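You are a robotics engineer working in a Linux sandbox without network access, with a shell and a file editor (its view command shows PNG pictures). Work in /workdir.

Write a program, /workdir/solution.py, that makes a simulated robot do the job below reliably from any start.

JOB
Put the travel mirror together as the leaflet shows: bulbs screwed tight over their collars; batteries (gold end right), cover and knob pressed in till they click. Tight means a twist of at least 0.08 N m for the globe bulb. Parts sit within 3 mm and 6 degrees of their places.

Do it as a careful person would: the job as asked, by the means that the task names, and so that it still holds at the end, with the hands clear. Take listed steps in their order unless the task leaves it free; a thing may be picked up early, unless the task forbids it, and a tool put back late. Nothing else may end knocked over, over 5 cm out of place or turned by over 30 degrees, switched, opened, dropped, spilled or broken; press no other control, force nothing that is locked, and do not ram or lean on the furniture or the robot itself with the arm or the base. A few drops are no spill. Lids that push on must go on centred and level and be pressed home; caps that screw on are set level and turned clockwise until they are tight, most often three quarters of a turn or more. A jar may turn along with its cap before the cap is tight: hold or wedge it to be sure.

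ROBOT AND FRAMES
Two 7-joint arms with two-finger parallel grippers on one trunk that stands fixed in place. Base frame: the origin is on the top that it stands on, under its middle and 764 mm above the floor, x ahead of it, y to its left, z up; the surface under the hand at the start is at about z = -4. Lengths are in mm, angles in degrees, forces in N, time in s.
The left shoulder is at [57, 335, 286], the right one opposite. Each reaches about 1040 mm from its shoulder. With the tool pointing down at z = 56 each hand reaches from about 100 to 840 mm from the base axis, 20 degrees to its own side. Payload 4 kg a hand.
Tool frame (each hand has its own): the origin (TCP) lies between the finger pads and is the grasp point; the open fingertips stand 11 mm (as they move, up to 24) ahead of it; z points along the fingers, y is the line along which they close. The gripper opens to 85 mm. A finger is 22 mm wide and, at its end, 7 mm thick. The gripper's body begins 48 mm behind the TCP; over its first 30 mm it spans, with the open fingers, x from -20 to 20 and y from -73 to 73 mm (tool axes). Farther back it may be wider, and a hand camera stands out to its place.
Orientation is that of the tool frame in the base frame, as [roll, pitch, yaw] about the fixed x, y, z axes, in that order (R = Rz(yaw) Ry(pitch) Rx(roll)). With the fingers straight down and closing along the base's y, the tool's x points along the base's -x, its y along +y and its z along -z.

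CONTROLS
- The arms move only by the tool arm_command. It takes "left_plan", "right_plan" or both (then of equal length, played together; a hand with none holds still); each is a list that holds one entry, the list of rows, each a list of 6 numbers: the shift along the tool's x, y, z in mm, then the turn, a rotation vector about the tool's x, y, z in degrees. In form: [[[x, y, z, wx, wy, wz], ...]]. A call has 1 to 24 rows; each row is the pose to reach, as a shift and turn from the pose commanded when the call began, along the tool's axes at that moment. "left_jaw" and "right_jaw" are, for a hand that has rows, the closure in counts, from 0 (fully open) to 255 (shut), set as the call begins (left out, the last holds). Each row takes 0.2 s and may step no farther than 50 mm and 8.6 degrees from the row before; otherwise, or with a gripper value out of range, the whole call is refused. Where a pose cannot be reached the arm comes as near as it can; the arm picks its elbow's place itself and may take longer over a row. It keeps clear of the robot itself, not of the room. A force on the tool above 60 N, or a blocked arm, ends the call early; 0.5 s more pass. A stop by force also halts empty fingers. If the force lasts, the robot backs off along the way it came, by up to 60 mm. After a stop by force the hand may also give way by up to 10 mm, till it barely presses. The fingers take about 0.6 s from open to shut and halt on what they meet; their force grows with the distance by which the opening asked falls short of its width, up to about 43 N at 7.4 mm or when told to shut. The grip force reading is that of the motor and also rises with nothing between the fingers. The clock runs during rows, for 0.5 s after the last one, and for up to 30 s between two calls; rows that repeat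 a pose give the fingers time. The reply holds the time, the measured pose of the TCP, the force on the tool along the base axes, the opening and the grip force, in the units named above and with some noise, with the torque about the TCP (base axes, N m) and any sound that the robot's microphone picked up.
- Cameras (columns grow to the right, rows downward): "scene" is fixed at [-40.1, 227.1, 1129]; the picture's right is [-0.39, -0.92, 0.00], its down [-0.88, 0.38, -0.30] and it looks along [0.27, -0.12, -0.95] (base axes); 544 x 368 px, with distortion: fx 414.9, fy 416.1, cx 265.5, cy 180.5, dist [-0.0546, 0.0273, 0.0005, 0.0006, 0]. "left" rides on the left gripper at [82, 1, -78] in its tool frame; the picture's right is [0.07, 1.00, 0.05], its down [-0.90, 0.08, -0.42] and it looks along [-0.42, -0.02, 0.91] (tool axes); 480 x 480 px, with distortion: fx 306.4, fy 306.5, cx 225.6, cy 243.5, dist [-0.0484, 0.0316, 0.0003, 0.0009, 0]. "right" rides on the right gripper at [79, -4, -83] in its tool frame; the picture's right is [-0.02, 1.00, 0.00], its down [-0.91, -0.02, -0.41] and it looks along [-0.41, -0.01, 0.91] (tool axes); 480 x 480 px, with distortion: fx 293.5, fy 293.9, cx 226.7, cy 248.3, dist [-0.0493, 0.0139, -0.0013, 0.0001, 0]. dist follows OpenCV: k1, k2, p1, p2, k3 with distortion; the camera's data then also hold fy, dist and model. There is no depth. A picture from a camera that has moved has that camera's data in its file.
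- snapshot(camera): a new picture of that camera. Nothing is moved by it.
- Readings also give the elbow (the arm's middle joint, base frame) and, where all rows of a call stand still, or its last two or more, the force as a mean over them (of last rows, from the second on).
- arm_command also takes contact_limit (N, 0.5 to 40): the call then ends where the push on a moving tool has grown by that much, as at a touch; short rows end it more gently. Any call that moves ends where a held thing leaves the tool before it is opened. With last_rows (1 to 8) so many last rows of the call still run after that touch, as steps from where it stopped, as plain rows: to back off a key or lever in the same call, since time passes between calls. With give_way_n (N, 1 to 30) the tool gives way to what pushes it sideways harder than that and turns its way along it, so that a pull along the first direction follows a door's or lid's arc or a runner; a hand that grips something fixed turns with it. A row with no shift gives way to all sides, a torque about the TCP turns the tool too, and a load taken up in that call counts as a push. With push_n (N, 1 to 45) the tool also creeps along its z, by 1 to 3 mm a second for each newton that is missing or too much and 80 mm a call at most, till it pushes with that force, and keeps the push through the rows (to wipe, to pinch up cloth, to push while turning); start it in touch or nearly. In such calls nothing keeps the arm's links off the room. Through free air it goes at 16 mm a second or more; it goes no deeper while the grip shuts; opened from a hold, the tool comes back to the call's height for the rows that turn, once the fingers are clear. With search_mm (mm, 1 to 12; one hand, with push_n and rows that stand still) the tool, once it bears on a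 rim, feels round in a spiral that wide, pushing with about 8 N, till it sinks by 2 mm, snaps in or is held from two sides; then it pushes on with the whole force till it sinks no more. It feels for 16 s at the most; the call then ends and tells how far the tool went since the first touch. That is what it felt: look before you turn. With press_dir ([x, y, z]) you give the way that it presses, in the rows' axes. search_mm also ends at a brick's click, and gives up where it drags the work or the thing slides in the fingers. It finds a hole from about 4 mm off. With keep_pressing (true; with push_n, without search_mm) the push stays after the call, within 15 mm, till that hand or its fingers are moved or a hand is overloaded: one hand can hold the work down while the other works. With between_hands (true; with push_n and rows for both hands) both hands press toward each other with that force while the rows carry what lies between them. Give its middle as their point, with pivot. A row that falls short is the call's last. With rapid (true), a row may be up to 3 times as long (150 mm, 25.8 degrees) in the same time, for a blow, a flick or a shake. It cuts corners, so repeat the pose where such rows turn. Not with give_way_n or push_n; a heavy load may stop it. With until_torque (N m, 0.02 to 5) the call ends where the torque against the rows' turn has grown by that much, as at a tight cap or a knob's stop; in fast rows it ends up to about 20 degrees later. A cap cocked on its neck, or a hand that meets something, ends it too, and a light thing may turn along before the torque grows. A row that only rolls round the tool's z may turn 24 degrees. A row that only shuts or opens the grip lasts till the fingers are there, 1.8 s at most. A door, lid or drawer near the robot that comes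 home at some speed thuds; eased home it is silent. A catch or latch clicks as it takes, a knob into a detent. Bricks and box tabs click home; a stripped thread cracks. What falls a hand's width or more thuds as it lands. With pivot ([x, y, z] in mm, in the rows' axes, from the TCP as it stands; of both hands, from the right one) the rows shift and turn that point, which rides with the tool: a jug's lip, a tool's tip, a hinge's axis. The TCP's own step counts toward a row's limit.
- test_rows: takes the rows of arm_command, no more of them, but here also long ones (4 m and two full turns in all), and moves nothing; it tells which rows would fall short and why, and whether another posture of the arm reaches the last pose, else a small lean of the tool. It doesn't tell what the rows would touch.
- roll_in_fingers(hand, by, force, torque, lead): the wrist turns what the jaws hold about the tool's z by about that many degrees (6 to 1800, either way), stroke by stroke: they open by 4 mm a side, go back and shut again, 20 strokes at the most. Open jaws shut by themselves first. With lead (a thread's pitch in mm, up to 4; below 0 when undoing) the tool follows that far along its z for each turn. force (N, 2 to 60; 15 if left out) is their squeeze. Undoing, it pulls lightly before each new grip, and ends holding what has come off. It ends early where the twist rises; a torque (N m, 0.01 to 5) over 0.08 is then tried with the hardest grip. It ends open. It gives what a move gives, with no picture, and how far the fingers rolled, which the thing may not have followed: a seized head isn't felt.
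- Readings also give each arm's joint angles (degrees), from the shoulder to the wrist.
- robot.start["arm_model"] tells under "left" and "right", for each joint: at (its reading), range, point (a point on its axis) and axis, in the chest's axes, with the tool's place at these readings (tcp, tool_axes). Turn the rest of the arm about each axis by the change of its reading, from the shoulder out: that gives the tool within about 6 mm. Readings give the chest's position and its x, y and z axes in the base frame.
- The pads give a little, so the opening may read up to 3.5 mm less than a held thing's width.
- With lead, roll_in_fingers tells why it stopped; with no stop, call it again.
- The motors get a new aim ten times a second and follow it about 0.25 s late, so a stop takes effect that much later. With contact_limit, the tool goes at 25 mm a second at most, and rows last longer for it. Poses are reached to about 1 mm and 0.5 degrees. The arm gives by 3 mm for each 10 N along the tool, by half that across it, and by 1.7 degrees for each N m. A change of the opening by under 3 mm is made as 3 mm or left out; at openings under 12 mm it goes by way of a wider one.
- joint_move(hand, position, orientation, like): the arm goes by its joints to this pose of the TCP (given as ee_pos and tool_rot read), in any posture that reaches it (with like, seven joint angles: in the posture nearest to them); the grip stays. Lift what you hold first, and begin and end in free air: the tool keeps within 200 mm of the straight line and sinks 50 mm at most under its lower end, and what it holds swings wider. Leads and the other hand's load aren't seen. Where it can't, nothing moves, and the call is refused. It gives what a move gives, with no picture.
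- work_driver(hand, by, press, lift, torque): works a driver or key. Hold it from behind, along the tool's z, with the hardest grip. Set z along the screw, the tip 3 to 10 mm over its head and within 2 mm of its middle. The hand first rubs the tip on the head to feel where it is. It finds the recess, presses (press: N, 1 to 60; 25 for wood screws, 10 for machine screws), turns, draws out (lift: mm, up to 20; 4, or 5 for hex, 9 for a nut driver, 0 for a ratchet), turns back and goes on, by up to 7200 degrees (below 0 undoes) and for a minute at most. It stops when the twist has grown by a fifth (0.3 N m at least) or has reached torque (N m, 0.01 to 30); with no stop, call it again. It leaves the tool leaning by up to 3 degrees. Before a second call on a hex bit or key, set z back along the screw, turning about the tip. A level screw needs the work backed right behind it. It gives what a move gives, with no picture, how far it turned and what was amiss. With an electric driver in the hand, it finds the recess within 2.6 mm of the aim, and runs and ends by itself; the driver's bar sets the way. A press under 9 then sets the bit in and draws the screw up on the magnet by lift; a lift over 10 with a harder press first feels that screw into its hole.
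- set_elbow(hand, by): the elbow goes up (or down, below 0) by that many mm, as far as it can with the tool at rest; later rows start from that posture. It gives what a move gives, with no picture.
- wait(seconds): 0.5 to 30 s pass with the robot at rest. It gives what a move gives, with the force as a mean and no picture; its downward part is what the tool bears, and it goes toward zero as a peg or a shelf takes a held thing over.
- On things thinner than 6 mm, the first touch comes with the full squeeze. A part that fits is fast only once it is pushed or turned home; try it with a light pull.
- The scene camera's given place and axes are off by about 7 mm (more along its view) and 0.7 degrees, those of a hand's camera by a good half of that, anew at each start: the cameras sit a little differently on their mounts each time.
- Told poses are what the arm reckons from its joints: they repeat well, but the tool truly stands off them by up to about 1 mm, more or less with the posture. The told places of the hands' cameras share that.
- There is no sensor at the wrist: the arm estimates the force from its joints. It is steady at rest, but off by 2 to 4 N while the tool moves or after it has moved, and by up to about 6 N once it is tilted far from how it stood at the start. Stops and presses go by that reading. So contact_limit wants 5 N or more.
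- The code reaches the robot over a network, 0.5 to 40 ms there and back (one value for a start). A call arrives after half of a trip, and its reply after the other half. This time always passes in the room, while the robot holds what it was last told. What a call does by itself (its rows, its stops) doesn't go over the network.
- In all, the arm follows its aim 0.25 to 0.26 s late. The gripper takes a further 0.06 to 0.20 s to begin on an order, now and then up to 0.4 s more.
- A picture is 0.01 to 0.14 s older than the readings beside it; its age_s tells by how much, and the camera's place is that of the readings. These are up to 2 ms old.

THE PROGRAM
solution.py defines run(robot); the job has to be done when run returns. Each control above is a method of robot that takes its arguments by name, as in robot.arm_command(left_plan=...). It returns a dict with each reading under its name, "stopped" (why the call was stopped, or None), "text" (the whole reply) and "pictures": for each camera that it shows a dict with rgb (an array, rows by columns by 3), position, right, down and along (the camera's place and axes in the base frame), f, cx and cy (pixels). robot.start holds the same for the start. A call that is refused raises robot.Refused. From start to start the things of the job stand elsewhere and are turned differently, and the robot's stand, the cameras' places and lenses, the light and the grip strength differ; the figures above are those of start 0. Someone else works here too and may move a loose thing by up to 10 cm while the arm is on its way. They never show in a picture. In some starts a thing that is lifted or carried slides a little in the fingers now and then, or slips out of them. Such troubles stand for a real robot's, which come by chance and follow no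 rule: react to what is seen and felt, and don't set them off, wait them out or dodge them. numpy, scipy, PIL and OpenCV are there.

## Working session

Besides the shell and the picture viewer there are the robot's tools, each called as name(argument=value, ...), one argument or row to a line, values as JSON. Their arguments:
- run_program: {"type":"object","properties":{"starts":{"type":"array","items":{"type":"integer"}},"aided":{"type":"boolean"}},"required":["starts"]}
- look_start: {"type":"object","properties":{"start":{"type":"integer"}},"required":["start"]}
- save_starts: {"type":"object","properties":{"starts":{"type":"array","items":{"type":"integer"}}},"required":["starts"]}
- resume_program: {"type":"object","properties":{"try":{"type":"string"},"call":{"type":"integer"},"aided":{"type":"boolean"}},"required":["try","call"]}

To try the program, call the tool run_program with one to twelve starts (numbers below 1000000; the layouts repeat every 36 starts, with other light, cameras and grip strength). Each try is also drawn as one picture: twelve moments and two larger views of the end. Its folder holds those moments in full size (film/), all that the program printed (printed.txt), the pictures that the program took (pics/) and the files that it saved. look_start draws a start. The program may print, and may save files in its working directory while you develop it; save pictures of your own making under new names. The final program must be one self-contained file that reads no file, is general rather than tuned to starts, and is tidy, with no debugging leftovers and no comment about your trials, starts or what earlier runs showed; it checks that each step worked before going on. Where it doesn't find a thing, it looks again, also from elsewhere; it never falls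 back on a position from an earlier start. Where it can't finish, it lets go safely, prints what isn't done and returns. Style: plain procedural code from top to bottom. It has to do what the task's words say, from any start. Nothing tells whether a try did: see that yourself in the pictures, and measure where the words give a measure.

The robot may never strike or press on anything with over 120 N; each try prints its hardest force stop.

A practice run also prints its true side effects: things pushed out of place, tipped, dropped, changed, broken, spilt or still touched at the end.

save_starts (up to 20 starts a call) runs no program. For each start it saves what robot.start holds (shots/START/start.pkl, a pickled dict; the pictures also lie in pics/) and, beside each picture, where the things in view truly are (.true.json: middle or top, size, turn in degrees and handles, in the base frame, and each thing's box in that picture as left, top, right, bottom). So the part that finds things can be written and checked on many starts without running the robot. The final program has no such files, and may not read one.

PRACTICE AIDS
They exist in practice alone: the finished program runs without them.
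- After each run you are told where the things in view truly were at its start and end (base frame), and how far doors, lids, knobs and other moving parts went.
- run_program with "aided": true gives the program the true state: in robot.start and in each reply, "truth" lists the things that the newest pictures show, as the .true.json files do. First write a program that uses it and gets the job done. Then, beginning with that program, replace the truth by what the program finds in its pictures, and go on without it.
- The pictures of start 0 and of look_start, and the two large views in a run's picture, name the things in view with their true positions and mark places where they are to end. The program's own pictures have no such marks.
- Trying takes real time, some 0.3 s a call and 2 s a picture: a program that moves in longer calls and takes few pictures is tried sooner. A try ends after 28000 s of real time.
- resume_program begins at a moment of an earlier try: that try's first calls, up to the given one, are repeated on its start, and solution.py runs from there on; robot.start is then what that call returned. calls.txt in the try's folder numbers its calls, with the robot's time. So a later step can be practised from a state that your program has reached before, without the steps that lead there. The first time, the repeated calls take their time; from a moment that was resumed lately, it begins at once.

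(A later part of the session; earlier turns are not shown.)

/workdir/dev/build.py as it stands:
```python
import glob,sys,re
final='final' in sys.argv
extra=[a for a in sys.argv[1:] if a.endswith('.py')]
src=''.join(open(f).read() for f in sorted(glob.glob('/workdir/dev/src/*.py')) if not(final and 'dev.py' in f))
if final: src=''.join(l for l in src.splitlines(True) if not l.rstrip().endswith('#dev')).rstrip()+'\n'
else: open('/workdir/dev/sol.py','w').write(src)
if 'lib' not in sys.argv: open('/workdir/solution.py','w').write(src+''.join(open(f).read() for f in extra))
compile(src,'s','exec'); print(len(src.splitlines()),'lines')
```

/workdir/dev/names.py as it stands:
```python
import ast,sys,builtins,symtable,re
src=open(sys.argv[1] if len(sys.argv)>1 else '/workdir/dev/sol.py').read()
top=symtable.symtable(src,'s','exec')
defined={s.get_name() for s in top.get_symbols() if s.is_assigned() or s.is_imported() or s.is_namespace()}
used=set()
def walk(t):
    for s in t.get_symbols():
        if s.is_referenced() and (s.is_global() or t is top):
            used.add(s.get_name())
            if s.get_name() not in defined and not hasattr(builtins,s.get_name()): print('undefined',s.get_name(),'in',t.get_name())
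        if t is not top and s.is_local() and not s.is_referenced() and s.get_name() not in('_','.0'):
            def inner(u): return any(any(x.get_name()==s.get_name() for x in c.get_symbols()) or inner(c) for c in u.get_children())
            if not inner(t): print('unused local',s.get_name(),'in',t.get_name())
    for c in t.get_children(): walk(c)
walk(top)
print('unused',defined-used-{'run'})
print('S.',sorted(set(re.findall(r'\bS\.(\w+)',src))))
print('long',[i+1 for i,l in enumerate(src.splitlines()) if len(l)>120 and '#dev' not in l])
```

```bash
cd /workdir; cp -r dev/src dev/src_bak7; python3 dev/build.py final; python3 dev/names.py solution.py; sed -n 1,545p solution.py
```

```text
2004 lines
unused local y0 in box
unused local y1 in box
unused local z0 in box
unused local z1 in box
unused local centre in lathe
unused local frame in part_obstacles
unused local side in finger_points
unused local owner in fit
unused local on_edge in fit
unused local mirror_view in calibrate
unused local picture in match_mirror
unused local middle in match_mirror
unused local half in match_mirror
unused local a in ring_score
unused local b in ring_score
unused local first in best_places
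unused local second in best_places
unused local view in adjust
unused local kind in loose
unused local part in forget
unused local within in scan
unused local point in side_pose
unused local pictures in side_pose
unused local onward_cost in plan_to_open_spot
unused local opening in best_tool
unused local skip in best_tool
unused local liking in best_tool
unused local pitches in check_grip
unused local seat in lambda
unused set()
S. ['aim', 'chance', 'eye', 'held', 'in_hand', 'kit', 'mirror', 'mount', 'overview', 'parts', 'poor_views', 'refused', 'reply', 'robot', 'scale', 'shoulder', 'sounds', 'tray', 'unknown', 'working']
long []
"""Puts the travel mirror together in the leaflet's order: batteries, cover, knob, collars, bulbs.

The mirror and the parts are found by fitting their outlines to the hand cameras' pictures.
Each part is measured before it is taken and again in the fingers, is set down by touch, and is
checked in its seat. Poses are 4 x 4 matrices in the base frame; units are mm, degrees and N.
"""
from types import SimpleNamespace

import cv2
import numpy as np
from numpy.linalg import inv, norm
from scipy.interpolate import RegularGridInterpolator
from scipy.ndimage import distance_transform_edt, label
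from scipy.spatial.transform import Rotation

X, Y, Z = np.eye(3)
DOWN = np.diag([1.0, -1.0, -1.0, 1.0])

# The robot.
HANDS = ("left", "right")
OUTWARD = {"left": 1, "right": -1}
UPPER_ARM, FOREARM, WRIST_TO_TCP = 420.8, 314.4, 309.5
FULL_OPENING = 85.0
TABLE_HEIGHT = -4.0  # roughly; the cameras measure it
STIFFNESS = 2.6  # N/mm along the tool
OUT_OF_REACH = "out of reach"
LOOSE_HOLD = 8  # the cost from which a hold is not good enough to fit a part with

# The kit, at scale 1 and in the mirror's frame: from the middle of its top face, x points to the
# right (the gold ends' way) and y toward the leaflet. The scale is measured.
MAT_LEVEL, TABLE_LEVEL, TRAY_LEVEL = -22.0, -31.2, -4.3
MAT = (-434, 430, -158.6, 180.6)
FRAME = (-160, 160, -133.8, 135.8)
GLASS = (-90, 90, -74.3, 122.7)
TRAY = (-351.8, -213, -56.7, 148.7)
SOCKETS = [(x, y) for x in (-126, 126) for y in (99, 31, -37)]
CRADLES = [(-114.7 + 57.8 * i, -106) for i in range(4)]
SHAFT = (128, -106)
THREAD_LEAD = 2.5
TIGHT = 0.25  # N m: well over the 0.08 that is asked for, and over the reading's drift
TRAY_HOLES = [(-282.4 + x, 46 + y) for x in (-37.5, 37.5) for y in (-75, 0, 75)]

# What the program knows at present; run() fills it.
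S = SimpleNamespace()


# ---------------------------------------------------------------- geometry

def shift(offset):
    offset = np.asarray(offset, float)
    pose = np.zeros(offset.shape[:-1] + (4, 4)) + np.eye(4)
    pose[..., :3, 3] = offset
    return pose


def turn(axis, degrees=1.0):
    vectors = np.multiply.outer(np.asarray(degrees, float), axis)
    matrices = Rotation.from_rotvec(vectors.reshape(-1, 3), degrees=True).as_matrix()
    pose = shift(0 * vectors)
    pose[..., :3, :3] = matrices.reshape(vectors.shape[:-1] + (3, 3))
    return pose


def nudge(values):
    return shift(values[:3]) @ turn(values[3:6])


def turned(pose, rotation):
    """The pose turned about its own origin by a rotation that is given in base axes."""
    return shift(spot(pose)) @ rotation @ shift(-spot(pose)) @ pose


def raised(pose, height):
    return shift(np.multiply.outer(height, Z)) @ pose


def spot(pose):
    return pose[..., :3, 3]


def apply(pose, points):
    return points @ np.swapaxes(pose[..., :3, :3], -1, -2) + pose[..., None, :3, 3]


def combined(*stacks):
    """Every product of one pose from each stack."""
    poses = np.eye(4)[None]
    for stack in stacks:
        poses = (poses[:, None] @ np.reshape(stack, (1, -1, 4, 4))).reshape(-1, 4, 4)
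    return poses


def pose_gap(poses, other):
    """How far apart poses are; a degree counts as about 2.5 mm."""
    return norm((poses - other) @ np.diag([100, 100, 100, 1]), axis=(-2, -1))


def turn_vector(pose):
    return Rotation.from_matrix(pose[..., :3, :3]).as_rotvec(degrees=True)


def unit(vectors):
    return vectors / (norm(vectors, axis=-1, keepdims=True) + 1e-9)


def dot(a, b):
    return (a * b).sum(-1)


def acos(cosine):
    return np.degrees(np.arccos(np.clip(cosine, -1, 1)))


def atan2(y, x):
    return np.degrees(np.arctan2(y, x))


def swing(start, end):
    """The shortest turn that takes one direction to another."""
    return turn(unit(np.cross(start, end)) * acos(dot(start, end))[..., None])


def box(x0, x1, y0, y1, z0, z1):
    return np.array([[x, y, z] for x in (x0, x1) for y in (y0, y1) for z in (z0, z1)], float)


def circle(radius, z, centre=(0, 0), count=36):
    angles = np.arange(count) * 2 * np.pi / count
    return np.c_[radius * np.cos(angles), radius * np.sin(angles), 0 * angles] + (*centre, z)


def lathe(profile, centre=(0, 0)):
    return np.concatenate([circle(radius, z, centre) for radius, z in profile])


def rectangle(x0, x1, y0, y1, z):
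    corners = np.array([[x0, y0, z], [x1, y0, z], [x1, y1, z], [x0, y1, z]], float)
    return np.concatenate([np.linspace(a, b, int(norm(b - a) / 10) + 1, endpoint=False)
                           for a, b in zip(corners, np.roll(corners, -1, 0))])


def on_mirror(x, y, z):
    return S.mirror @ shift(S.scale * np.array([x, y, z]))


def on_kit(x, y, z):
    """Like on_mirror, but for the mat, tray and leaflet, which stay if the mirror slides."""
    return S.kit @ shift(S.scale * np.array([x, y, z]))


def inside(area, frame, points):
    """How far the points lie inside an area of the kit; below 0 outside it."""
    x, y = np.moveaxis(apply(inv(frame), points)[..., :2] / S.scale, -1, 0)
    return np.min([x - area[0], area[1] - x, y - area[2], area[3] - y], axis=0)


def ground_level(points):
    """The height of the table, mat, tray or mirror under the points."""
    if S.kit is None:
        return 0 * points[..., 2]
    level = np.select([inside(TRAY, S.tray, points) > 0, inside(MAT, S.kit, points) > 0],
                      [TRAY_LEVEL, MAT_LEVEL], TABLE_LEVEL)
    return np.where(inside(FRAME, S.mirror, points) > 0, S.mirror[2, 3], S.kit[2, 3] + S.scale * level)


# ---------------------------------------------------------------- the parts

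# A part's frame lies in its middle (a bulb's in its globe), with the axes of the mirror when it
# is fitted. width: across the grip; shape: see outline(); steps: cylinders (radius, from, to) and
# balls (x, y, z, radius) that cover it; seats: where it belongs on the mirror.
GLOBE = [(20 * np.cos(a), 20 * np.sin(a)) for a in np.radians(np.arange(-85, 86, 10))]
BALL = [(lathe(GLOBE), 0, True)]
COVER = (-119.3, 119.3, -14.3, 14.3)
LONG = ("battery", "cover")
ON_TOP = ("cover", "knob", "bulb")
KINDS = {
    "battery": SimpleNamespace(
        width=14.0, least_share=0.45, seats=[(*cradle, 7.0) for cradle in CRADLES],
        shape=[(lathe([(6.9, -24.5), (6.9, 24.4)])[:, ::-1], 0, True)],
        steps=[(7, -25, 25)], balls=[(x, 0, 0, 8) for x in (-20, 0, 20)]),
    "cover": SimpleNamespace(
        width=28.6, least_share=0.85, seats=[(-28, -106, 9.7)],
        shape=[(rectangle(*COVER, 9.7), 0, False), (rectangle(*COVER, -9.7)[::-1], 0, False)],
        steps=[], balls=[(x, 0, 0, 16) for x in range(-110, 111, 20)]),
    "knob": SimpleNamespace(
        width=25.0, least_share=0.75, seats=[(*SHAFT, 8.3)],
        shape=[(lathe([(12.5, -8.3), (12.5, 8.6)]), 0, True), (circle(12.3, 8.6), 0, False)],
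        steps=[(12.5, -8.3, 8.3)], balls=[(0, 0, 0, 14)]),
    "collar": SimpleNamespace(
        width=34.0, least_share=0.72, seats=[(*socket, 8.0) for socket in SOCKETS],
        shape=[(lathe([(16.6, -8), (16.6, 8)]), 0, True), (circle(16.6, 8), 0, False),
               (circle(11, 8), 0, False)],
        steps=[(17, -8, 8)], balls=[(0, 0, 0, 17)]),
    "bulb": SimpleNamespace(
        width=40.0, least_share=0.62, seats=[(*socket, 37.2) for socket in SOCKETS],
        shape=[(lathe(GLOBE), 1, True), (lathe([(12.5, -22), (12.5, -15.6)]), 1, True),
               (lathe([(3, -36), (5.8, -33), (5.8, -22)]), 0, True)],
        steps=[(20, -10, 10), (17, -16, 16), (12.5, -22, 20), (6, -36, -22)],
        balls=[(0, 0, 0, 20), (0, 0, -28, 9)]),
}


def scaled(pose):
    return pose @ np.diag([S.scale, S.scale, S.scale, 1])


def surface(kind, poses):
    """Points that span a part at these poses."""
    return apply(scaled(poses), np.concatenate([points for points, _, _ in KINDS[kind].shape]))


def over_ground(kind, poses):
    points = surface(kind, poses)
    return (points[..., 2] - ground_level(points)).min(-1)


# ---------------------------------------------------------------- obstacles

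def block(frame, x0, x1, y0, y1, z0, z1):
    """An obstacle is a box with rounded upright edges: its pose, half sizes and edge radius."""
    low, high = S.scale * np.array([[x0, y0, z0], [x1, y1, z1]])
    return frame @ shift((low + high) / 2), (high - low) / 2, 0.0


def column(frame, radius, z0, z1):
    return frame @ shift(Z * (z0 + z1) / 2), np.array([0, 0, (z1 - z0) / 2]), radius


def part_obstacles(part):
    if part.kind == "cover":
        return [block(part.pose, *COVER, -9.7, 9.7)]
    frame = part.pose @ turn(Y, 90) if part.kind == "battery" else part.pose
    return [column(frame, *S.scale * np.array(step)) for step in KINDS[part.kind].steps]


def fittings():
    """The sockets and the cradles' ends."""
    return ([column(on_mirror(*socket, 0), 10.5, 0, 15.2) for socket in SOCKETS]
            + [block(S.mirror, x + side - 6, x + side + 6, y - 10.75, y + 10.75, 0, 9.4)
               for x, y in CRADLES for side in (-23, 23)])


def obstacles(skip=None):
    """Everything known that stands above the mat, but for one part."""
    found = [column(np.eye(4), 52, -20, 62), column(shift(90 * Z) @ turn(Y, -12), 28, 0, 1100),
             (shift([-12, 0, 85]), np.array([40, 0, 30]), 28)]
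    for shoulder in S.shoulder.values():
        foot = shift([*shoulder[:2], 0])
        found += [column(foot, 50, 0, 220), column(foot, 72, 220, 345), (foot, np.array([52, 52, 6]), 0)]
    if S.kit is None:
        return found
    leaflet = on_kit(0, 0, TABLE_LEVEL) @ shift(192 * Y)
    found += [block(S.tray, *TRAY, MAT_LEVEL, TRAY_LEVEL), block(S.mirror, *FRAME, MAT_LEVEL, 0),
              (leaflet @ turn(X, 60) @ shift([0, 50, -8]), np.array([212, 50, 10]), 0),
              (leaflet @ turn(X, 61.5) @ shift([0, 205, -12]), np.array([220, 110, 16]), 0),
              (leaflet @ shift([0, 150, 70]), np.array([212, 60, 70]), 0),
              column(on_mirror(*SHAFT, 0), 3, 0, 11), *fittings()]
    for part in S.parts:
        if part is not skip and part is not S.held:
            found += part_obstacles(part)
    return found


def distance(points, things):
    """From each point to the nearest of these obstacles; below 0 inside one."""
    flat = points.reshape(-1, 3)
    nearest = np.full(len(flat), 100.0)
    for frame, half, radius in things:
        local = (flat - spot(frame)) @ frame[:3, :3]
        across, along, up = (abs(local) - half).T
        side = np.hypot(np.maximum(across, 0), np.maximum(along, 0)) - radius
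        side += np.minimum(np.maximum(across, along), 0)
        outer = np.hypot(np.maximum(side, 0), np.maximum(up, 0))
        nearest = np.minimum(nearest, outer + np.minimum(np.maximum(side, up), 0))
    return nearest.reshape(points.shape[:-1])


def fingertip(opening):
    """How far the fingertips stand ahead of the TCP."""
    return np.sqrt(57.15 ** 2 - (opening / 2 - 6) ** 2) - 32.85


def finger_points(opening, side):
    tip, pad = fingertip(opening), opening / 2
    profile = [(pad, tip), (pad + 7, tip), (pad + 13, tip - 8), (pad + 13, tip - 20),
               (pad + 16, tip - 32), (pad, tip - 37), (pad + 32, tip - 42)]
    return np.array([[x, side * y, z] for y, z in profile for x in (-11, 0, 11)])


def hand_balls(opening):
    """Balls (x, y, z, radius) in the tool frame that cover the gripper, camera and wrist."""
    balls = [(0, 0, -96, 42), (0, 0, -135, 44), (0, 0, -175, 44), (0, 0, -215, 44), (0, 0, -265, 50),
             (0, 0, -310, 56), (84, 0, -97, 27), (55, 0, -105, 24), (-40, 0, -94, 26), (0, 0, -66, 22)]
    for side in (-1, 1):
        balls += [(60, side * 30, -148, 30), (0, side * 52, -72, 26), (0, side * 28, -66, 22),
                  (0, side * (opening / 2 + 19), fingertip(opening) - 52, 18)]
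        balls += [(*point, 0) for point in finger_points(opening, side)]
    return np.array(balls, float)


def posture(hand, tools):
    """The joint angles for these tool poses with the elbow up, and how well they are in reach."""
    along = tools[..., :3, 2]
    wrist = spot(tools) - WRIST_TO_TCP * along
    arm = wrist - S.shoulder[hand]
    span, bearing, ahead = norm(arm, axis=-1), atan2(arm[..., 1], arm[..., 0]), unit(arm * (X + Y))
    j2 = acos(arm[..., 2] / span) - acos((UPPER_ARM ** 2 + span ** 2 - FOREARM ** 2) / (2 * UPPER_ARM * span))
    j4 = 180 - acos((UPPER_ARM ** 2 + FOREARM ** 2 - span ** 2) / (2 * UPPER_ARM * FOREARM))
    lean = np.radians(j2)[..., None]
    elbow = S.shoulder[hand] + UPPER_ARM * (np.sin(lean) * ahead + np.cos(lean) * Z)
    forearm, across = unit(wrist - elbow), np.cross(Z, ahead)
    hinge = unit(np.cross(forearm, along))
    j5 = atan2(dot(np.cross(across, hinge), forearm), dot(across, hinge))
    j6 = acos(dot(forearm, along))
    j7 = atan2(-dot(hinge, tools[..., :3, 0]), -dot(hinge, tools[..., :3, 1]))
    sign = OUTWARD[hand]
    joints = np.stack([-sign * bearing, j2, 0 * j2, j4, sign * j5, j6, sign * j7], -1)
    spare = np.min([span - 248, 729 - span, 2 * (108 - j6), 2 * (88 + sign * bearing),
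                    2 * (165 - sign * bearing)], axis=0)
    return SimpleNamespace(joints=joints, spare=spare, elbow=elbow, wrist=wrist)


def wrist_roll(hand, tools):
    return posture(hand, tools).joints[..., 6]


def robot_balls(hand, tools, opening):
    """The middles and radii of balls that cover the hand and arm at each tool pose."""
    balls, arm = hand_balls(opening), posture(hand, tools)
    links = [arm.elbow + share * (end - arm.elbow)
             for end in (arm.wrist, S.shoulder[hand]) for share in (0.1, 0.35, 0.6)]
    middles = np.concatenate([apply(tools, balls[:, :3]), np.stack(links, -2)], -2)
    return middles, np.r_[balls[:, 3], np.full(len(links), 62.0)]


def pose_cost(hand, tools, opening, skip=None):
    """How awkward each tool pose is; infinite where it is out of reach or would touch something."""
    arm = posture(hand, tools)
    roll = abs(arm.joints[:, 6])
    cost = np.maximum(1 - arm.spare / 60, 0) * 3 + np.maximum(roll - 115, 0) / 15
    cost += (arm.joints[:, 4] / 60) ** 2 + np.maximum(15 - arm.joints[:, 5], 0) / 3
    cost += np.clip(3 - arm.joints[:, 1] / 4, 0, 3)
    from_other_shoulder = 0.9 * arm.wrist + 0.1 * arm.elbow - S.shoulder[hand] * [1, -1, 1]
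    cost += np.interp(norm(from_other_shoulder, axis=1), [140, 190], [14, 0])
    possible = (arm.spare > 0) & (roll < 158) & (tools[:, 2, 2] < -0.2)
    for refused in S.refused[hand]:
        cost += np.interp(pose_gap(tools, refused), [0, 90], [36, 0])
    cost[~possible] = np.inf
    if possible.any():
        middles, radii = robot_balls(hand, tools[possible], opening)
        room = (distance(middles, obstacles(skip)) - radii).min(1)
        doubt = (S.unknown(middles) - radii).min(1)
        above = (middles[..., 2] - radii - ground_level(middles)).min(1)
        crowding = np.maximum(8 - room, 0) / 2 + np.interp(doubt, [-200, -10, 5, 25], [150, 40, 6, 0])
        needed = -2 if skip and skip.failures > 2 else 0.5
        cost[possible] += np.where(np.minimum(room, above) > needed, crowding, np.inf)
    return cost


# ---------------------------------------------------------------- moving the arms

def measured(hand):
    pose = shift(S.reply[hand + "_ee_pos"])
    pose[:3, :3] = Rotation.from_euler("xyz", S.reply[hand + "_tool_rot"], degrees=True).as_matrix()
    return pose


def reading(hand, name):
    return np.asarray(S.reply[f"{hand}_{name}"], float)


def as_rows(start, poses):
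    relative = inv(start) @ np.array(poses)
    turns = turn_vector(relative)
    for i in range(1, len(turns)):
        if norm(turns[i - 1]) > 120 and turns[i] @ turns[i - 1] < 0:
            turns[i] *= 1 - 360 / norm(turns[i])
    return [np.c_[spot(relative), turns].round(4).tolist()]


def steps_through(start, waypoints, step, angle):
    poses = []
    for goal in waypoints:
        offset, vector = spot(goal) - spot(start), turn_vector(inv(start) @ goal)
        count = int(max(norm(offset) / step, norm(vector) / angle)) + 1
        shares = np.arange(1, count + 1) / count
        poses += list(shift(np.outer(shares, offset)) @ start @ turn(vector, shares))
        start = goal
    return poses


def move(hand, *waypoints, opening=None, step=45.0, angle=8.4, rest=0, **options):
    """Goes straight from pose to pose. Returns why the robot stopped early, or None."""
    poses = steps_through(S.aim[hand], waypoints or [S.aim[hand]], step, angle)
    poses += poses[-1:] * rest
    if opening is not None:
        options[hand + "_jaw"] = int(round(255 * (1 - min(opening, FULL_OPENING) / FULL_OPENING)))
    while poses:
        batch, poses = poses[:24], poses[24:]
        S.reply = S.robot.arm_command(**{hand + "_plan": as_rows(S.aim[hand], batch)}, **options)
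        S.sounds += str(S.reply.get("heard") or "")
        stopped, short = S.reply["stopped"], OUT_OF_REACH in S.reply["text"]
        S.aim[hand] = measured(hand) if stopped or short else batch[-1]
        if "push_n" in options:
            S.aim[hand] = raised(measured(hand), -max(reading(hand, "force")[2], 0) / STIFFNESS)
        if S.held is not None and reading(hand, "opening") < 4:
            S.held.pose, S.held = shift([*spot(measured(hand))[:2], S.mirror[2, 3]]), None
            raise RuntimeError("the part slipped out of the fingers")
        if stopped and "left the tool" in stopped:
            remaining = batch[pose_gap(batch, S.aim[hand]).argmin():]
            poses = steps_through(S.aim[hand], remaining, step, angle) + poses
        elif stopped or short:
            return stopped or OUT_OF_REACH
    return None


def free_move(hand, *waypoints, **options):
    """A move that should touch nothing."""
    stopped = move(hand, *waypoints, **options)
    if stopped:
        raise RuntimeError(f"the {hand} arm stopped: {stopped}")
    goal = S.aim[hand]
    if norm(spot(measured(hand)) - spot(goal)) > 1.5:
        S.aim[hand] = shift(spot(measured(hand)) - spot(goal)) @ goal
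        move(hand, goal, step=10)


def arc(hand, start, goal, floor, extra_turns, inward=0, turning=(0, 1)):
    """Tool poses from over the start to over the goal, round the arm's own base and none under the floor.

    The way bends inward by that much, and the tool changes its orientation in that share of it.
    """
    ends = []
    for tool in (start, goal):
        arm = spot(tool) - S.shoulder[hand]
        bearing = atan2(arm[1], arm[0])
        local = turn(Z, -bearing) @ tool
        roll = turn_vector(inv(swing(-Z, local[:3, 2]) @ DOWN) @ local)[2]
        ends.append(np.r_[bearing, norm(arm[:2]), tool[2, 3], roll, local[:3, 2]])
    ends[1][3] += 360 * extra_turns

    def poses(count):
        shares = np.linspace(0, 1, count)
        bearing, radius, height = (ends[0] + np.outer(shares, ends[1] - ends[0])).T[:3]
        attitude = (ends[0] + np.outer(np.interp(shares, turning, (0, 1)), ends[1] - ends[0]))[:, 3:]
        radius = np.maximum(radius - inward * np.sin(np.pi * shares), np.minimum(radius, 330))
        outward = np.maximum(attitude[:, 1] - abs(attitude[:, 2]) - 0.05, 0)  # would wind up the wrist
        along = unit(attitude[:, 1:] - np.outer(outward * np.minimum(2 * np.sin(np.pi * shares), 1), X))
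        over_shoulder = np.maximum(height, floor) - S.shoulder[hand][2]
        wrist = np.c_[radius, 0 * radius, over_shoulder] - WRIST_TO_TCP * along
        limits = np.sqrt(np.maximum(np.array([[248], [729]]) ** 2 - dot(wrist[:, 1:], wrist[:, 1:]), 0))
        wrist[:, 0] = np.clip(wrist[:, 0], *limits)
        tools = shift(wrist + WRIST_TO_TCP * along) @ swing(-Z, along) @ DOWN @ turn(Z, attitude[:, 0])
        return shift(S.shoulder[hand]) @ turn(Z, bearing) @ tools

    changes = inv(poses(17)[:-1]) @ poses(17)[1:]
    rows_each = max(norm(spot(changes), axis=1).max() / 43, norm(turn_vector(changes), axis=1).max() / 8)
    return poses(2 + int(16 * rows_each))


def routes(hand, goal, opening, extra_turns):
    """The three best ways to the goal: low, in reach, and clear for the arm and what it holds."""
    start, things = S.aim[hand], obstacles()

    def rooms(tools):
        middles, radii = robot_balls(hand, tools, opening)
        if S.held:
            balls = S.scale * np.array(KINDS[S.held.kind].balls, float)
            middles = np.concatenate([middles, apply(tools @ S.in_hand, balls[:, :3])], 1)
            radii = np.r_[radii, balls[:, 3]]
        gaps = [S.unknown(middles) - 10] + [distance(middles, [thing]) for thing in things]
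        return (gaps - radii).min((1, 2))

    ends = np.array([start, goal])
    at_ends = rooms(ends) - 2
    wanted = np.minimum(np.maximum(at_ends, rooms(raised(ends, 60)) - 2), 10)
    lowest = min(ends[:, 2, 3].max(), 140)
    found = []
    for rise in (0, 20, 45, 80, 130, 200, 280):
        for turning in ((0, 1), (0.3, 1), (0, 0.7)):
            for inward in (0, 100, -100):
                tools = arc(hand, start, goal, lowest + rise, extra_turns, inward, turning)
                legs = np.array(steps_through(start, tools[:1], 30, 9) + steps_through(goal, tools[-1:], 30, 9))
                lacking = np.r_[wanted - rooms(tools), np.minimum(at_ends, 3) - rooms(legs),
                                -12 - posture(hand, tools).spare.min()].clip(0).sum()
                found.append((lacking + rise / 20 + len(tools) / 10, lacking, tools))
            if min(way[1] for way in found) < 1:
                break
        if min(way[1] for way in found) < 1:
            break
    return [tools for _, _, tools in sorted(found, key=lambda way: way[0])[:3]]


def travel(hand, goal, opening=None, then=None, may_unwind=True):
    """Takes the hand up, across and down to the goal, in a posture that can go on to `then`."""
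    if S.working not in (None, hand):
        park(S.working)
    S.working = hand
    shoulder_flipped = abs(reading(hand, "joint angles")[0] - posture(hand, S.aim[hand]).joints[0]) > 100
    if shoulder_flipped and not S.held:
        attempt(unwind, hand)
    onward = [goal] if then is None else [goal, then]
    joints, posed = reading(hand, "joint angles"), posture(hand, goal)

    def final_roll(extra_turns):
        tools = arc(hand, S.aim[hand], goal, 0, extra_turns)
        rolls = np.unwrap(posture(hand, tools).joints[:, [4, 6]].sum(1), period=360)
        return abs(joints[4] + joints[6] + rolls[-1] - rolls[0] - posed.joints[4])

    objections = []
    for extra_turns in sorted((0, -1, 1), key=final_roll)[:2]:
        for tools in routes(hand, goal, max(reading(hand, "opening"), opening or 0), extra_turns):
            rows = as_rows(S.aim[hand], [*tools[:-1:len(tools) // 20 + 1], tools[-1], *onward])
            objections.append(S.robot.test_rows(**{hand + "_plan": rows})["text"])
            if "fall short" not in objections[-1]:
                free_move(hand, *tools, goal, opening=opening, rest=1)
                sag = posed.elbow - reading(hand, "elbow")
                if norm(sag) > 210:
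                    S.reply = S.robot.set_elbow(hand=hand, by=float(sag[2] - 8))
                return
    if not may_unwind or "would meet" in objections[0]:
        S.refused[hand].append(onward[-1])
        raise RuntimeError(f"the {hand} arm cannot get there")
    unwind(hand)
    travel(hand, goal, opening, then, False)


def easy_pose(hand, bearing):
    """A pose high over the table, with all joints well within their ranges."""
    return shift([*S.shoulder[hand][:2], 0]) @ turn(Z, bearing) @ shift([440, 0, 345]) @ DOWN


def unwind(hand):
    """Lifts the hand and brings the arm by its joints into its natural posture."""
    arm = spot(S.aim[hand]) - S.shoulder[hand]
    tool = easy_pose(hand, np.clip(atan2(arm[1], arm[0]), -45, 45))
    move(hand, arc(hand, S.aim[hand], tool, 300, 0)[0])
    S.reply = S.robot.joint_move(
        hand=hand, position=spot(tool).tolist(), like=posture(hand, tool).joints.tolist(),
        orientation=Rotation.from_matrix(tool[:3, :3]).as_euler("xyz", degrees=True).tolist())
    S.aim[hand] = measured(hand)


def park(hand):
    """Swings the arm out to its own side, high above everything."""
```

```bash
cd /workdir; sed -n 546,1005p solution.py
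```

```text
    travel(hand, easy_pose(hand, 80 * OUTWARD[hand]))
    S.working = None


# ---------------------------------------------------------------- pictures

def camera_pose(shot):
    pose = shift(shot["position"])
    pose[:3, :3] = np.c_[shot["right"], shot["down"], shot["along"]]
    return pose


def photograph(camera):
    shot = S.robot.snapshot(camera=camera)["pictures"][camera]
    picture = SimpleNamespace(
        camera=camera, told=camera_pose(shot), distortion=np.array(shot.get("dist", [0] * 5), float),
        focal=np.array([shot["f"], shot.get("fy", shot["f"])]), centre=np.array([shot["cx"], shot["cy"]]),
        rgb=cv2.GaussianBlur(np.asarray(shot["rgb"], np.float32), (0, 0), 0.7))
    across, down = (cv2.Sobel(picture.rgb, cv2.CV_32F, k, 1 - k, ksize=5, scale=1 / 128) for k in (1, 0))
    picture.grain = np.dstack([(across ** 2 - down ** 2).mean(2), (2 * across * down).mean(2)])
    picture.grain /= (across ** 2 + down ** 2).mean(2)[..., None] + 5  # the edges' doubled directions
    picture.clear = np.zeros(picture.rgb.shape[:2], np.uint8)
    picture.clear[5:-5, 5:-5] = 1
    if camera in HANDS:
        picture.tool = picture.told @ inv(S.mount[camera])
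        picture.opening = float(reading(camera, "opening"))
        for side in (-1, 1):
            finger = finger_points(picture.opening, side)
            root = box(-19, 19, side * 12, side * 72, -62, -55)
            knuckle = finger[-6:] * [1.7, 1, 1]
            hide(picture, apply(picture.tool, finger))
            hide(picture, apply(picture.tool, np.r_[knuckle, root]))
    else:
        for hand in HANDS:
            tool = S.aim[hand]
            joints = [S.shoulder[hand], reading(hand, "elbow"), posture(hand, tool).wrist, spot(tool)]
            for link in zip(joints, joints[1:]):
                hide(picture, np.concatenate([circle(85, 0) + joint for joint in link]))
    return picture


def viewpoint(picture):
    """Where the camera truly stood."""
    return picture.told @ S.eye[picture.camera]


def through_lens(picture, points):
    """The pixels of points that are given in the camera's frame."""
    depth = np.maximum(points[..., 2], np.hypot(points[..., 0], points[..., 1]) / 1.7 + 1e-6)
    x, y = points[..., 0] / depth, points[..., 1] / depth
    k1, k2, p1, p2, k3 = picture.distortion
    r2 = x * x + y * y
    gain = 1 + r2 * (k1 + r2 * (k2 + r2 * k3))
    bent = [x * gain + 2 * p1 * x * y + p2 * (r2 + 2 * x * x),
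            y * gain + p1 * (r2 + 2 * y * y) + 2 * p2 * x * y]
    return np.stack(bent, -1) * picture.focal + picture.centre


def project(picture, points):
    return through_lens(picture, apply(inv(viewpoint(picture)), points))


def sample(image, pixels, method=cv2.INTER_LINEAR):
    """The image's values at any array of pixel positions; 0 outside it."""
    flat = pixels.reshape(-1, 2).astype(np.float32)
    padded = np.pad(flat, ((0, 512 - len(flat) % 512), (0, 0))).reshape(-1, 512, 2)
    values = cv2.remap(image, padded, None, method).reshape(-1, *image.shape[2:])
    return values[:len(flat)].reshape(pixels.shape[:-1] + image.shape[2:])


def is_clear(picture, pixels):
    return sample(picture.clear, pixels, cv2.INTER_NEAREST) > 0


def hide(picture, points):
    """Marks the pixels that a convex body covers."""
    hull = cv2.convexHull(project(picture, points).round().astype(np.int32))
    cv2.fillConvexPoly(picture.clear, hull, 0)
    cv2.polylines(picture.clear, [hull], True, 0, 7)


def with_mask(picture, clear):
    return SimpleNamespace(**{**vars(picture), "clear": clear})


def without(picture, parts):
    """A copy of the picture in which these parts and the held one are masked out."""
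    picture = with_mask(picture, picture.clear.copy())
    for part in parts + [S.held] * bool(S.held):
        hide(picture, surface(part.kind, part.pose))
    return picture


def outline(picture, shape, placing):
    """Points along the edges that a shape shows, their normals in the picture and their shades.

    A shape is a list of pieces (points, shade, solid). A solid piece is a convex body, any other
    a flat face that looks up. Shade is 1 if it is lighter than its surroundings, -1 if darker
    and 0 if that varies. `placing` takes the shape's frame to the camera's.
    """
    loops = []
    for points, shade, solid in shape:
        pixels = through_lens(picture, apply(placing, points))
        if not is_clear(picture, np.r_[pixels, [pixels.mean(0)]]).any():
            continue
        if solid:
            order = cv2.convexHull(pixels.astype(np.float32), returnPoints=False).ravel()
            loops.append((points[order], pixels[order], shade, solid))
        elif cv2.contourArea(pixels.astype(np.float32), True) < -20:
            loops.append((points[::-1], pixels[::-1], shade, solid))
    normals = [unit((np.roll(pixels, -1, 0) - pixels)[:, ::-1] * [1, -1]) for _, pixels, _, _ in loops]
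    found = [np.zeros((0, 6))]
    for k, (points, pixels, shade, solid) in enumerate(loops):
        lengths = np.r_[0, np.cumsum(norm(np.roll(pixels, -1, 0) - pixels, axis=1))]
        stations = np.arange(1, lengths[-1], max(2, lengths[-1] / 250))
        along = np.interp(stations, lengths, np.arange(len(lengths)))
        side, share = along.astype(int), (along % 1)[:, None]
        spots = points[side] * (1 - share) + np.roll(points, -1, 0)[side] * share
        seen = apply(placing, spots)
        at = through_lens(picture, seen)
        shown = is_clear(picture, at)
        for other, (rim, corners, _, other_solid) in enumerate(loops):
            if solid and other_solid and other != k:
                beyond = (at + 1.5 * normals[k][side]) @ normals[other].T - dot(corners, normals[other])
                in_front = norm(seen, axis=1) < norm(apply(placing, rim), axis=1).mean() - 12
                shown &= (beyond.max(1) > 1) | (in_front & (shade == 0))
        found.append(np.c_[spots, normals[k][side], np.full(len(side), shade)][shown])
    found = np.concatenate(found)
    return found[:, :3], found[:, 3:5], found[:, 5]


def nearest_edges(picture, pixels, normals, shades, reach):
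    """Offset and strength of the best edge within reach along each normal."""
    offsets = np.arange(-reach - 1, reach + 1.01, 0.5)
    line = pixels[:, None] + offsets[:, None] * normals[:, None]
    beside = normals[:, None, ::-1] * [1, -1]
    profile = sum(sample(picture.rgb, line + side * beside, cv2.INTER_CUBIC) for side in (-1, 0, 1)) / 3
    change = profile[:, 2:] - profile[:, :-2]
    slope = np.where(shades[:, None] == 0, np.sqrt((change ** 2).mean(2)), -shades[:, None] * change.mean(2))
    before, here, after, offsets = slope[:, :-2], slope[:, 1:-1], slope[:, 2:], offsets[2:-2]
    peaks = np.maximum(here, 0) * (here >= before) * (here >= after)
    best = np.arange(len(pixels)), np.argmax(peaks / (1 + 2 * (offsets / reach) ** 2), axis=1)
    curve = np.minimum(before - 2 * here + after, -1e-6)
    return offsets[best[1]] + np.clip((before - after) / curve, -1, 1)[best] / 4, peaks[best]


def fit(views, spreads, reaches):
    """Finds the parameters, starting from 0, that lay the shapes' outlines on the pictures' edges.

    A view is (picture, shape, placing), with placing a function of the parameters. Returns the
    parameters and, for each view, the share of the outline that lies on an edge.
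    """
    spreads = np.r_[spreads, 0.3]  # the last parameter is the glare that widens light things
    values, shares = np.zeros(len(spreads)), np.zeros(len(views))
    for reach in reaches:
        misses, slopes, strengths, owners = [], [], [], []
        for k, (picture, shape, placing) in enumerate(views):
            points, normals, shades = outline(picture, shape, placing(values))
            if len(points) < 12:
                continue
            placings = np.array([placing(values + little) for little in np.diag(spreads * 1e-3)])
            pixels = through_lens(picture, apply(placings, points))
            offsets, strength = nearest_edges(picture, pixels[-1], normals, shades, reach)
            misses.append(offsets - shades * values[-1])
            slopes.append(np.c_[dot(pixels[:-1] - pixels[-1], normals).T / 1e-3, shades * spreads[-1]])
            strengths.append(strength)
            owners.append(np.full(len(points), k))
        if not misses:
            return values, 0 * shares
        miss, slope, strength, owner = map(np.concatenate, (misses, slopes, strengths, owners))
        change = np.zeros(len(values))
        for width in np.geomspace(reach, reach / 6, 8):
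            weight = np.clip(strength / 6 - 0.3, 0, 1) / (1 + ((miss - slope @ change) / width) ** 2)
            change = np.linalg.solve(slope.T @ (slope * weight[:, None]) + np.eye(len(values)),
                                     slope.T @ (weight * miss) - values / spreads)
        values = values + change * spreads
        on_edge = (abs(miss - slope @ change) < 0.9) & (strength > 2.5)
        shares = np.array([on_edge[owner == k].sum() / max((owner == k).sum(), 1) for k in range(len(views))])
    return values, shares


# ---------------------------------------------------------------- finding the mirror

def mirror_shape(with_frame):
    """The mirror's dark fittings, as far as no fitted part hides them, and its long edges."""
    shape = []
    for socket, collar, bulb in zip(SOCKETS, KINDS["collar"].seats, KINDS["bulb"].seats):
        if collar in free_seats("collar"):
            shape += [(lathe([(10.5, 0), (10.5, 15.2)], socket), -1, True)]
        elif bulb in free_seats("bulb"):
            shape += [(circle(11.1, 15.6, socket), -1, False)]
    ends = [box(side * 12, side * 29, -10.75, 10.75, -7, 2.4) for side in (-1, 1)]
    floor, battery = box(-13, 13, -7.3, 7.3, -7, -6), KINDS["battery"].shape[0][0]
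    for seat in KINDS["battery"].seats if free_seats("cover") else []:
        middle = floor if seat in free_seats("battery") else battery
        shape += [(piece + seat, -1, True) for piece in (*ends, middle)]
    if with_frame:
        shape += [(rectangle(*FRAME, -1.8), 1, False), (rectangle(*GLASS, 2.5), -1, False)]
    return shape


def plan_view(picture, middle, half, step):
    """The picture laid on a level square: its points, their colours and whether they are seen."""
    ticks = np.arange(-half, half + 0.1, step)
    points = middle + ticks[None, :, None] * X + ticks[:, None, None] * Y
    pixels = project(picture, points)
    return points, sample(picture.rgb, pixels), is_clear(picture, pixels)


def mirror_guesses(picture, middle, half, step=3):
    """Poses at which the picture is most like a white frame with dark fittings, the best first."""
    points, colours, seen = plan_view(picture, middle, half, step)
    light = np.log(colours.min(2) + 20)
    light = np.where(seen, light - np.median(light[seen]), 0).astype(np.float32)
    ticks = np.arange(-(240 // step), 240 // step + 1) * step
    grid = (ticks[None, :, None] * X + ticks[:, None, None] * Y) / S.scale
    guesses = []
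    for yaw in range(0, 360, 3):
        x, y, _ = np.moveaxis(apply(turn(Z, -yaw), grid), -1, 0)
        beyond = np.maximum(abs(x) - FRAME[1], abs(y - 1) - 135)
        socket = np.min([np.hypot(x - a, y - b) for a, b in SOCKETS], axis=0) - 10
        cradle = np.maximum(abs(x + 28) - 116, abs(y + 106) - 8)
        white = (beyond < -2) & (socket > 4) & (cradle > 6) & (np.maximum(abs(x) - 94, abs(y - 24) - 102) > 0)
        pairs = [(socket < 0, white & (socket < 16)), (cradle < 0, white & (cradle < 18)),
                 (abs(beyond - 10) < 8, white & (beyond > -16))]
        contrasts = [cv2.filter2D(light, -1, bright / bright.sum() - dark / dark.sum())
                     for dark, bright in pairs]
        score = np.prod(np.maximum(contrasts, 0), axis=0)
        guesses.append((score.max(), shift(points.reshape(-1, 3)[score.argmax()]) @ turn(Z, yaw)))
    return [pose for _, pose in sorted(guesses, key=lambda guess: -guess[0])]


def views_of(hand, point, span):
    """Tool poses from which the hand's camera has the point in its clear part, and their costs."""
    leans = np.r_[np.eye(4)[None], turn(circle(1, 0, count=8), [18, 34, 50]).reshape(-1, 4, 4)]
    rolls = turn(Z, np.arange(0, 360, 30))
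    cameras = combined(shift(point), leans, rolls, shift(Z * span) @ DOWN @ turn(X, -9))
    tools = cameras @ inv(S.mount[hand])
    slant = acos((cameras[:, 2, 3] - point[2]) / span)
    cost = pose_cost(hand, tools, FULL_OPENING) + slant / 8
    middles, radii = robot_balls(hand, tools, FULL_OPENING)
    cost[(np.minimum(distance(middles, obstacles()), S.unknown(middles)) - radii).min(1) < 25] = np.inf
    return tools, cost + 20 * hidden(np.broadcast_to(point, (len(tools), 3)), spot(cameras))


def hidden(points, eyes):
    """Whether something tall stands between each point and its eye."""
    way = points[..., None, :] + unit(eyes - points)[..., None, :] * np.arange(16, 300, 6)[:, None]
    tall = [(frame, half, radius) for frame, half, radius in obstacles() if abs(frame[2, :3]) @ half > 35]
    return (distance(way, tall) < 4).any(-1)


def look_at(point, span, hand=None, roll=None, not_from=()):
    """Takes a picture of the point from about that far away, if possible with that hand and wrist roll."""
    choices = []
    for other, stretch in [(other, stretch) for other in HANDS for stretch in (1, 1.25, 1.6)]:
        if S.held and other != S.working or min([cost for cost, _, _ in choices] + [99]) < 30 * (stretch - 1):
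            continue
        tools, cost = views_of(other, point, span * stretch)
        wanted = reading(other, "joint angles")[6] if roll is None else roll
        cost += abs(wrist_roll(other, tools) - wanted) / (120 if roll is None else 12)
        cost += 1.5 * (other != S.working) + 60 * (hand not in (None, other)) + 30 * (stretch - 1)
        for camera in not_from:
            apart = acos(unit(spot(tools @ S.mount[other]) - point) @ unit(spot(camera) - point))
            cost += 12 * np.maximum(1 - apart / 36, 0)
        choices += [(cost[i], other, tools[i]) for i in np.argsort(cost)[:2] if np.isfinite(cost[i])]
    for _, other, tool in sorted(choices, key=lambda choice: choice[0])[:5]:
        if attempt(travel, other, tool, None if S.held else FULL_OPENING):
            return photograph(other)
    raise RuntimeError("no hand can look at that place")


def calibrate(hand, pictures):
    """Fits the mirror's pose and scale together with how the camera sits on the hand."""
    pads = [(np.array([[-11, y, -20], [-11, y, 11], [8, y, 11]]), -1, True) for y in (-42.65, 42.65)]

    def eye(values):
        return S.eye[hand] @ nudge(values)

    def mirror(values):
        return S.mirror @ shift(values[6:9]) @ turn(Z, values[9])

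    def mirror_view(k, picture):
        def placing(values):
            arm_error, size = shift(values[11 + 3 * k:14 + 3 * k]), np.diag([*[S.scale + values[10]] * 3, 1])
            return inv(picture.told @ eye(values)) @ arm_error @ mirror(values) @ size
        return picture, mirror_shape(False), placing

    def pad_views(offset):
        wholes = [with_mask(picture, np.ones_like(picture.clear)) for picture in pictures]
        return [(whole, pads, lambda values: inv(S.mount[hand] @ eye(values) @ offset)) for whole in wholes]

    def pad_share(offset):
        return fit(pad_views(offset), [1, 1, 0.02, 0.01, 0.01, 0.01], (5, 3, 2))[1].sum()

    views = [mirror_view(k, picture) for k, picture in enumerate(pictures)]
    spreads = np.r_[[4] * 3, [0.5] * 3, [10] * 3, 3, 0.04, [0.3] * 3 * len(pictures)]
    values, shares = fit(views, spreads, (14, 11, 9, 7, 5, 3))
    if np.median(shares) < 0.6:
        return False
    S.eye[hand], S.mirror, S.scale = eye(values), mirror(values), S.scale + values[10]
    # Seen from above, a higher camera looks like a lower mirror: the finger pads tell them apart.
    offset = max(shift(np.outer(np.arange(-16, 17, 2), [0, -0.17, 1])), key=pad_share)
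    S.eye[hand], S.mirror = S.eye[hand] @ offset, raised(S.mirror, -offset[2, 3])
    values, shares = fit(views + pad_views(np.eye(4)), spreads, (6, 4, 3, 2, 2))
    S.eye[hand], S.mirror, S.scale = eye(values), mirror(values), S.scale + values[10]
    S.kit = S.tray = S.mirror
    return shares[:len(views)].min() > 0.75 and np.median(shares[len(views):]) > 0.4


def settle_on_mirror(picture, guess, height_spread):
    """The mirror's pose near a rough guess, and the share of its outline that the picture confirms."""
    def mirror(values):
        return guess @ shift(values[:3]) @ turn(Z, values[3])

    view = picture, mirror_shape(True), lambda values: inv(viewpoint(picture)) @ scaled(mirror(values))
    values, shares = fit([view], [10, 10, height_spread, 3], (12, 9, 6, 4, 3))
    return mirror(values), shares[0]


def match_mirror(picture, middle, half, heights):
    """The best fit of the mirror within that far of the middle, and at these heights above it."""
    guesses = [guess for height in heights for guess in mirror_guesses(picture, middle + height * Z, half)[:3]]
    fits = [settle_on_mirror(picture, guess, np.ptp(heights) / 6 + 0.3) for guess in guesses]
    return max(fits, key=lambda result: result[1])


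def set_mirror(pose):
    S.mirror = pose
    for part in S.parts:
        if part.seat:
            part.pose = raised(on_mirror(*part.seat), part.proud)


def follow_mirror(picture, seat):
    """Refines the mirror's pose near a seat. False if the picture doesn't show it where expected."""
    picture = without(picture, [part for part in S.parts if part.seat and part.kind in ON_TOP])
    to_camera, start, pivot = inv(viewpoint(picture)), S.mirror, shift(S.scale * np.array(seat))

    def mirror(values):
        return start @ pivot @ shift(values[:3]) @ turn(Z, values[3]) @ inv(pivot)

    rough, fine = (True, [2, 2, 0.3, 0.5], (9, 6, 4, 3)), (False, [0.5, 0.5, 0.15, 0.1], (3, 2, 2))
    for with_frame, spreads, reaches in (rough, fine):
        view = picture, mirror_shape(with_frame), lambda values: to_camera @ scaled(mirror(values))
        values, shares = fit([view], spreads, reaches)
        if with_frame and shares[0] < 0.5:
            return False
        start = mirror(values)
    set_mirror(start)
    return True


def find_mirror_again():
    picture = look_at(spot(S.mirror), 380, S.working)
    pose, share = settle_on_mirror(picture, S.mirror, 0.3)
    if share < 0.7:
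        pose, share = match_mirror(picture, spot(S.mirror), 300, [0])
    if share < 0.5:
        raise RuntimeError("the mirror is not where it was")
    set_mirror(pose)


def follow_tray(picture):
    """Refines the tray's pose from the holes that the picture shows."""
    shape = [(circle(7.5, TRAY_LEVEL, hole), -1, False) for hole in TRAY_HOLES]
    to_camera, pivot = inv(viewpoint(picture)), shift(S.scale * np.r_[np.mean(TRAY_HOLES, 0), 0])

    def tray(values):
        return S.tray @ pivot @ shift(values[:3]) @ turn(Z, values[3]) @ inv(pivot)

    view = without(picture, loose("bulb")), shape, lambda values: to_camera @ scaled(tray(values))
    values, shares = fit([view], [2, 2, 0.1, 1], (8, 5, 3, 2))
    if shares[0] > 0.6:
        S.tray = tray(values)


def map_space(pictures):
    """Maps the tall things beside the mat: space that the pictures show as dark, or far off and unseen."""
    cell = 12
    axes = [np.arange(low, high, cell) for low, high in ((-300, 1100), (-1100, 1100), (0, 420))]
    cells = np.stack(np.meshgrid(*axes, indexing="ij"), -1).astype(float)
    possible = likely = cells[..., 2] < 280
    if S.kit is not None:
        x, y, z = np.moveaxis(apply(inv(scaled(S.kit)), cells), -1, 0)
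        possible, likely = (abs(x) > 350) & (y > MAT[2]) & (z < 235), abs(x) > (520 if pictures else 0)
    for picture in pictures:
        points, colours, seen = ground_view(picture, 0)
        table = np.median(colours[seen & (inside(MAT, S.kit, points) > -90)].max(1))
        dark = picture.clear * (picture.rgb.max(2) < 0.66 * table)
        for operation, size in ((cv2.MORPH_CLOSE, 15), (cv2.MORPH_OPEN, 7)):
            dark = cv2.morphologyEx(dark, operation, np.ones((size, size), np.uint8))
        _, labels, stats, _ = cv2.connectedComponentsWithStats(dark)
        light = ((labels == 0) | (stats[labels, cv2.CC_STAT_AREA] < 2000)).astype(np.uint8)
        local = apply(inv(viewpoint(picture)), cells[possible])
        pixels = through_lens(picture, local)
        margin = sample(cv2.distanceTransform(light, cv2.DIST_L2, 5), pixels) * local[:, 2] / picture.focal[0]
        likely[possible] |= is_clear(picture, pixels)
        possible[possible] = (margin < cell / 2) | ~is_clear(picture, pixels)
    bodies = label(possible & likely)[0]
    taken = (bodies > 0) & (np.bincount(bodies.ravel())[bodies] > 500)
    room = cell * (distance_transform_edt(~taken) - distance_transform_edt(taken) + taken)
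    S.unknown = RegularGridInterpolator(axes, room, bounds_error=False, fill_value=100)


def find_mirror(x, y):
    """Looks down on that place from high above, and then straight at what seems to be the mirror."""
    middle = np.array([x, y, TABLE_HEIGHT - S.scale * TABLE_LEVEL])
    for span, half in ((490, 420), (430, 150)):
        picture = look_at(middle, span)
        pose, share = match_mirror(picture, middle, half, [-30, 0, 30])
        sight = spot(pose - viewpoint(picture))
        size = 1 + (middle[2] - pose[2, 3]) / sight[2]  # a smaller mirror looks like a lower one
        middle = spot(viewpoint(picture)) + size * sight
    rim = project(picture, apply(scaled(pose), rectangle(*FRAME, 0)))
    if share < 0.6 or is_clear(picture, rim).mean() < 0.7:
        raise RuntimeError("the mirror is not there")
    S.scale *= size
    S.kit = S.tray = S.mirror = shift(middle - spot(pose)) @ pose


def measure_mirror():
    """Lets each hand look at the mirror from several sides, and sets all cameras right by it."""
    results = []
    for hand in sorted(HANDS, key=lambda hand: hand != S.working):
        for span in (300, 350, 270):
            shots = []
            for roll in (-100, 100, 0):
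                earlier = [shot.told for shot in shots]
                shots.append(look_at(spot(on_mirror(0, -10, 0)), span, hand, roll, earlier))
            if all(shot.camera == hand for shot in shots) and calibrate(hand, shots):
                break
        else:
            raise RuntimeError(f"the {hand} camera does not show the mirror clearly")
        results.append((S.mirror[2, 3], S.scale))
    height, S.scale = np.mean(results, axis=0)
    S.kit = S.tray = S.mirror = raised(S.mirror, height - S.mirror[2, 3])
    scene = S.overview
    view = scene, mirror_shape(True), lambda values: inv(scene.told @ nudge(values)) @ scaled(S.mirror)
    S.eye["scene"] = nudge(fit([view], [7, 7, 10, 0.7, 0.7, 0.7], (12, 9, 6, 4, 3, 2))[0])


def survey():
    """Looks over each half of the mat: from high up for tall things, then closer for the parts."""
    def look_over(pictures, side, places, span):
        for x, y in places:
            attempt(lambda: pictures.append(look_at(spot(on_kit(side * x, y, MAT_LEVEL)), span)))
        map_space(high + low)

    high, low = [], []
    for side in sorted((-1, 1), key=lambda side: norm(spot(on_kit(side, 0, 0)) - S.shoulder[S.working])):
        look_over(high, side, [(470, -70), (540, 90), (470, 260)], 460)
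        look_over(low, side, [(390, 120), (390, -180), (130, -215), (130, 130)], 340)
    for picture in low:
        scan(picture)


# ---------------------------------------------------------------- finding the parts

def along_edges(picture, pixels, normals):
```

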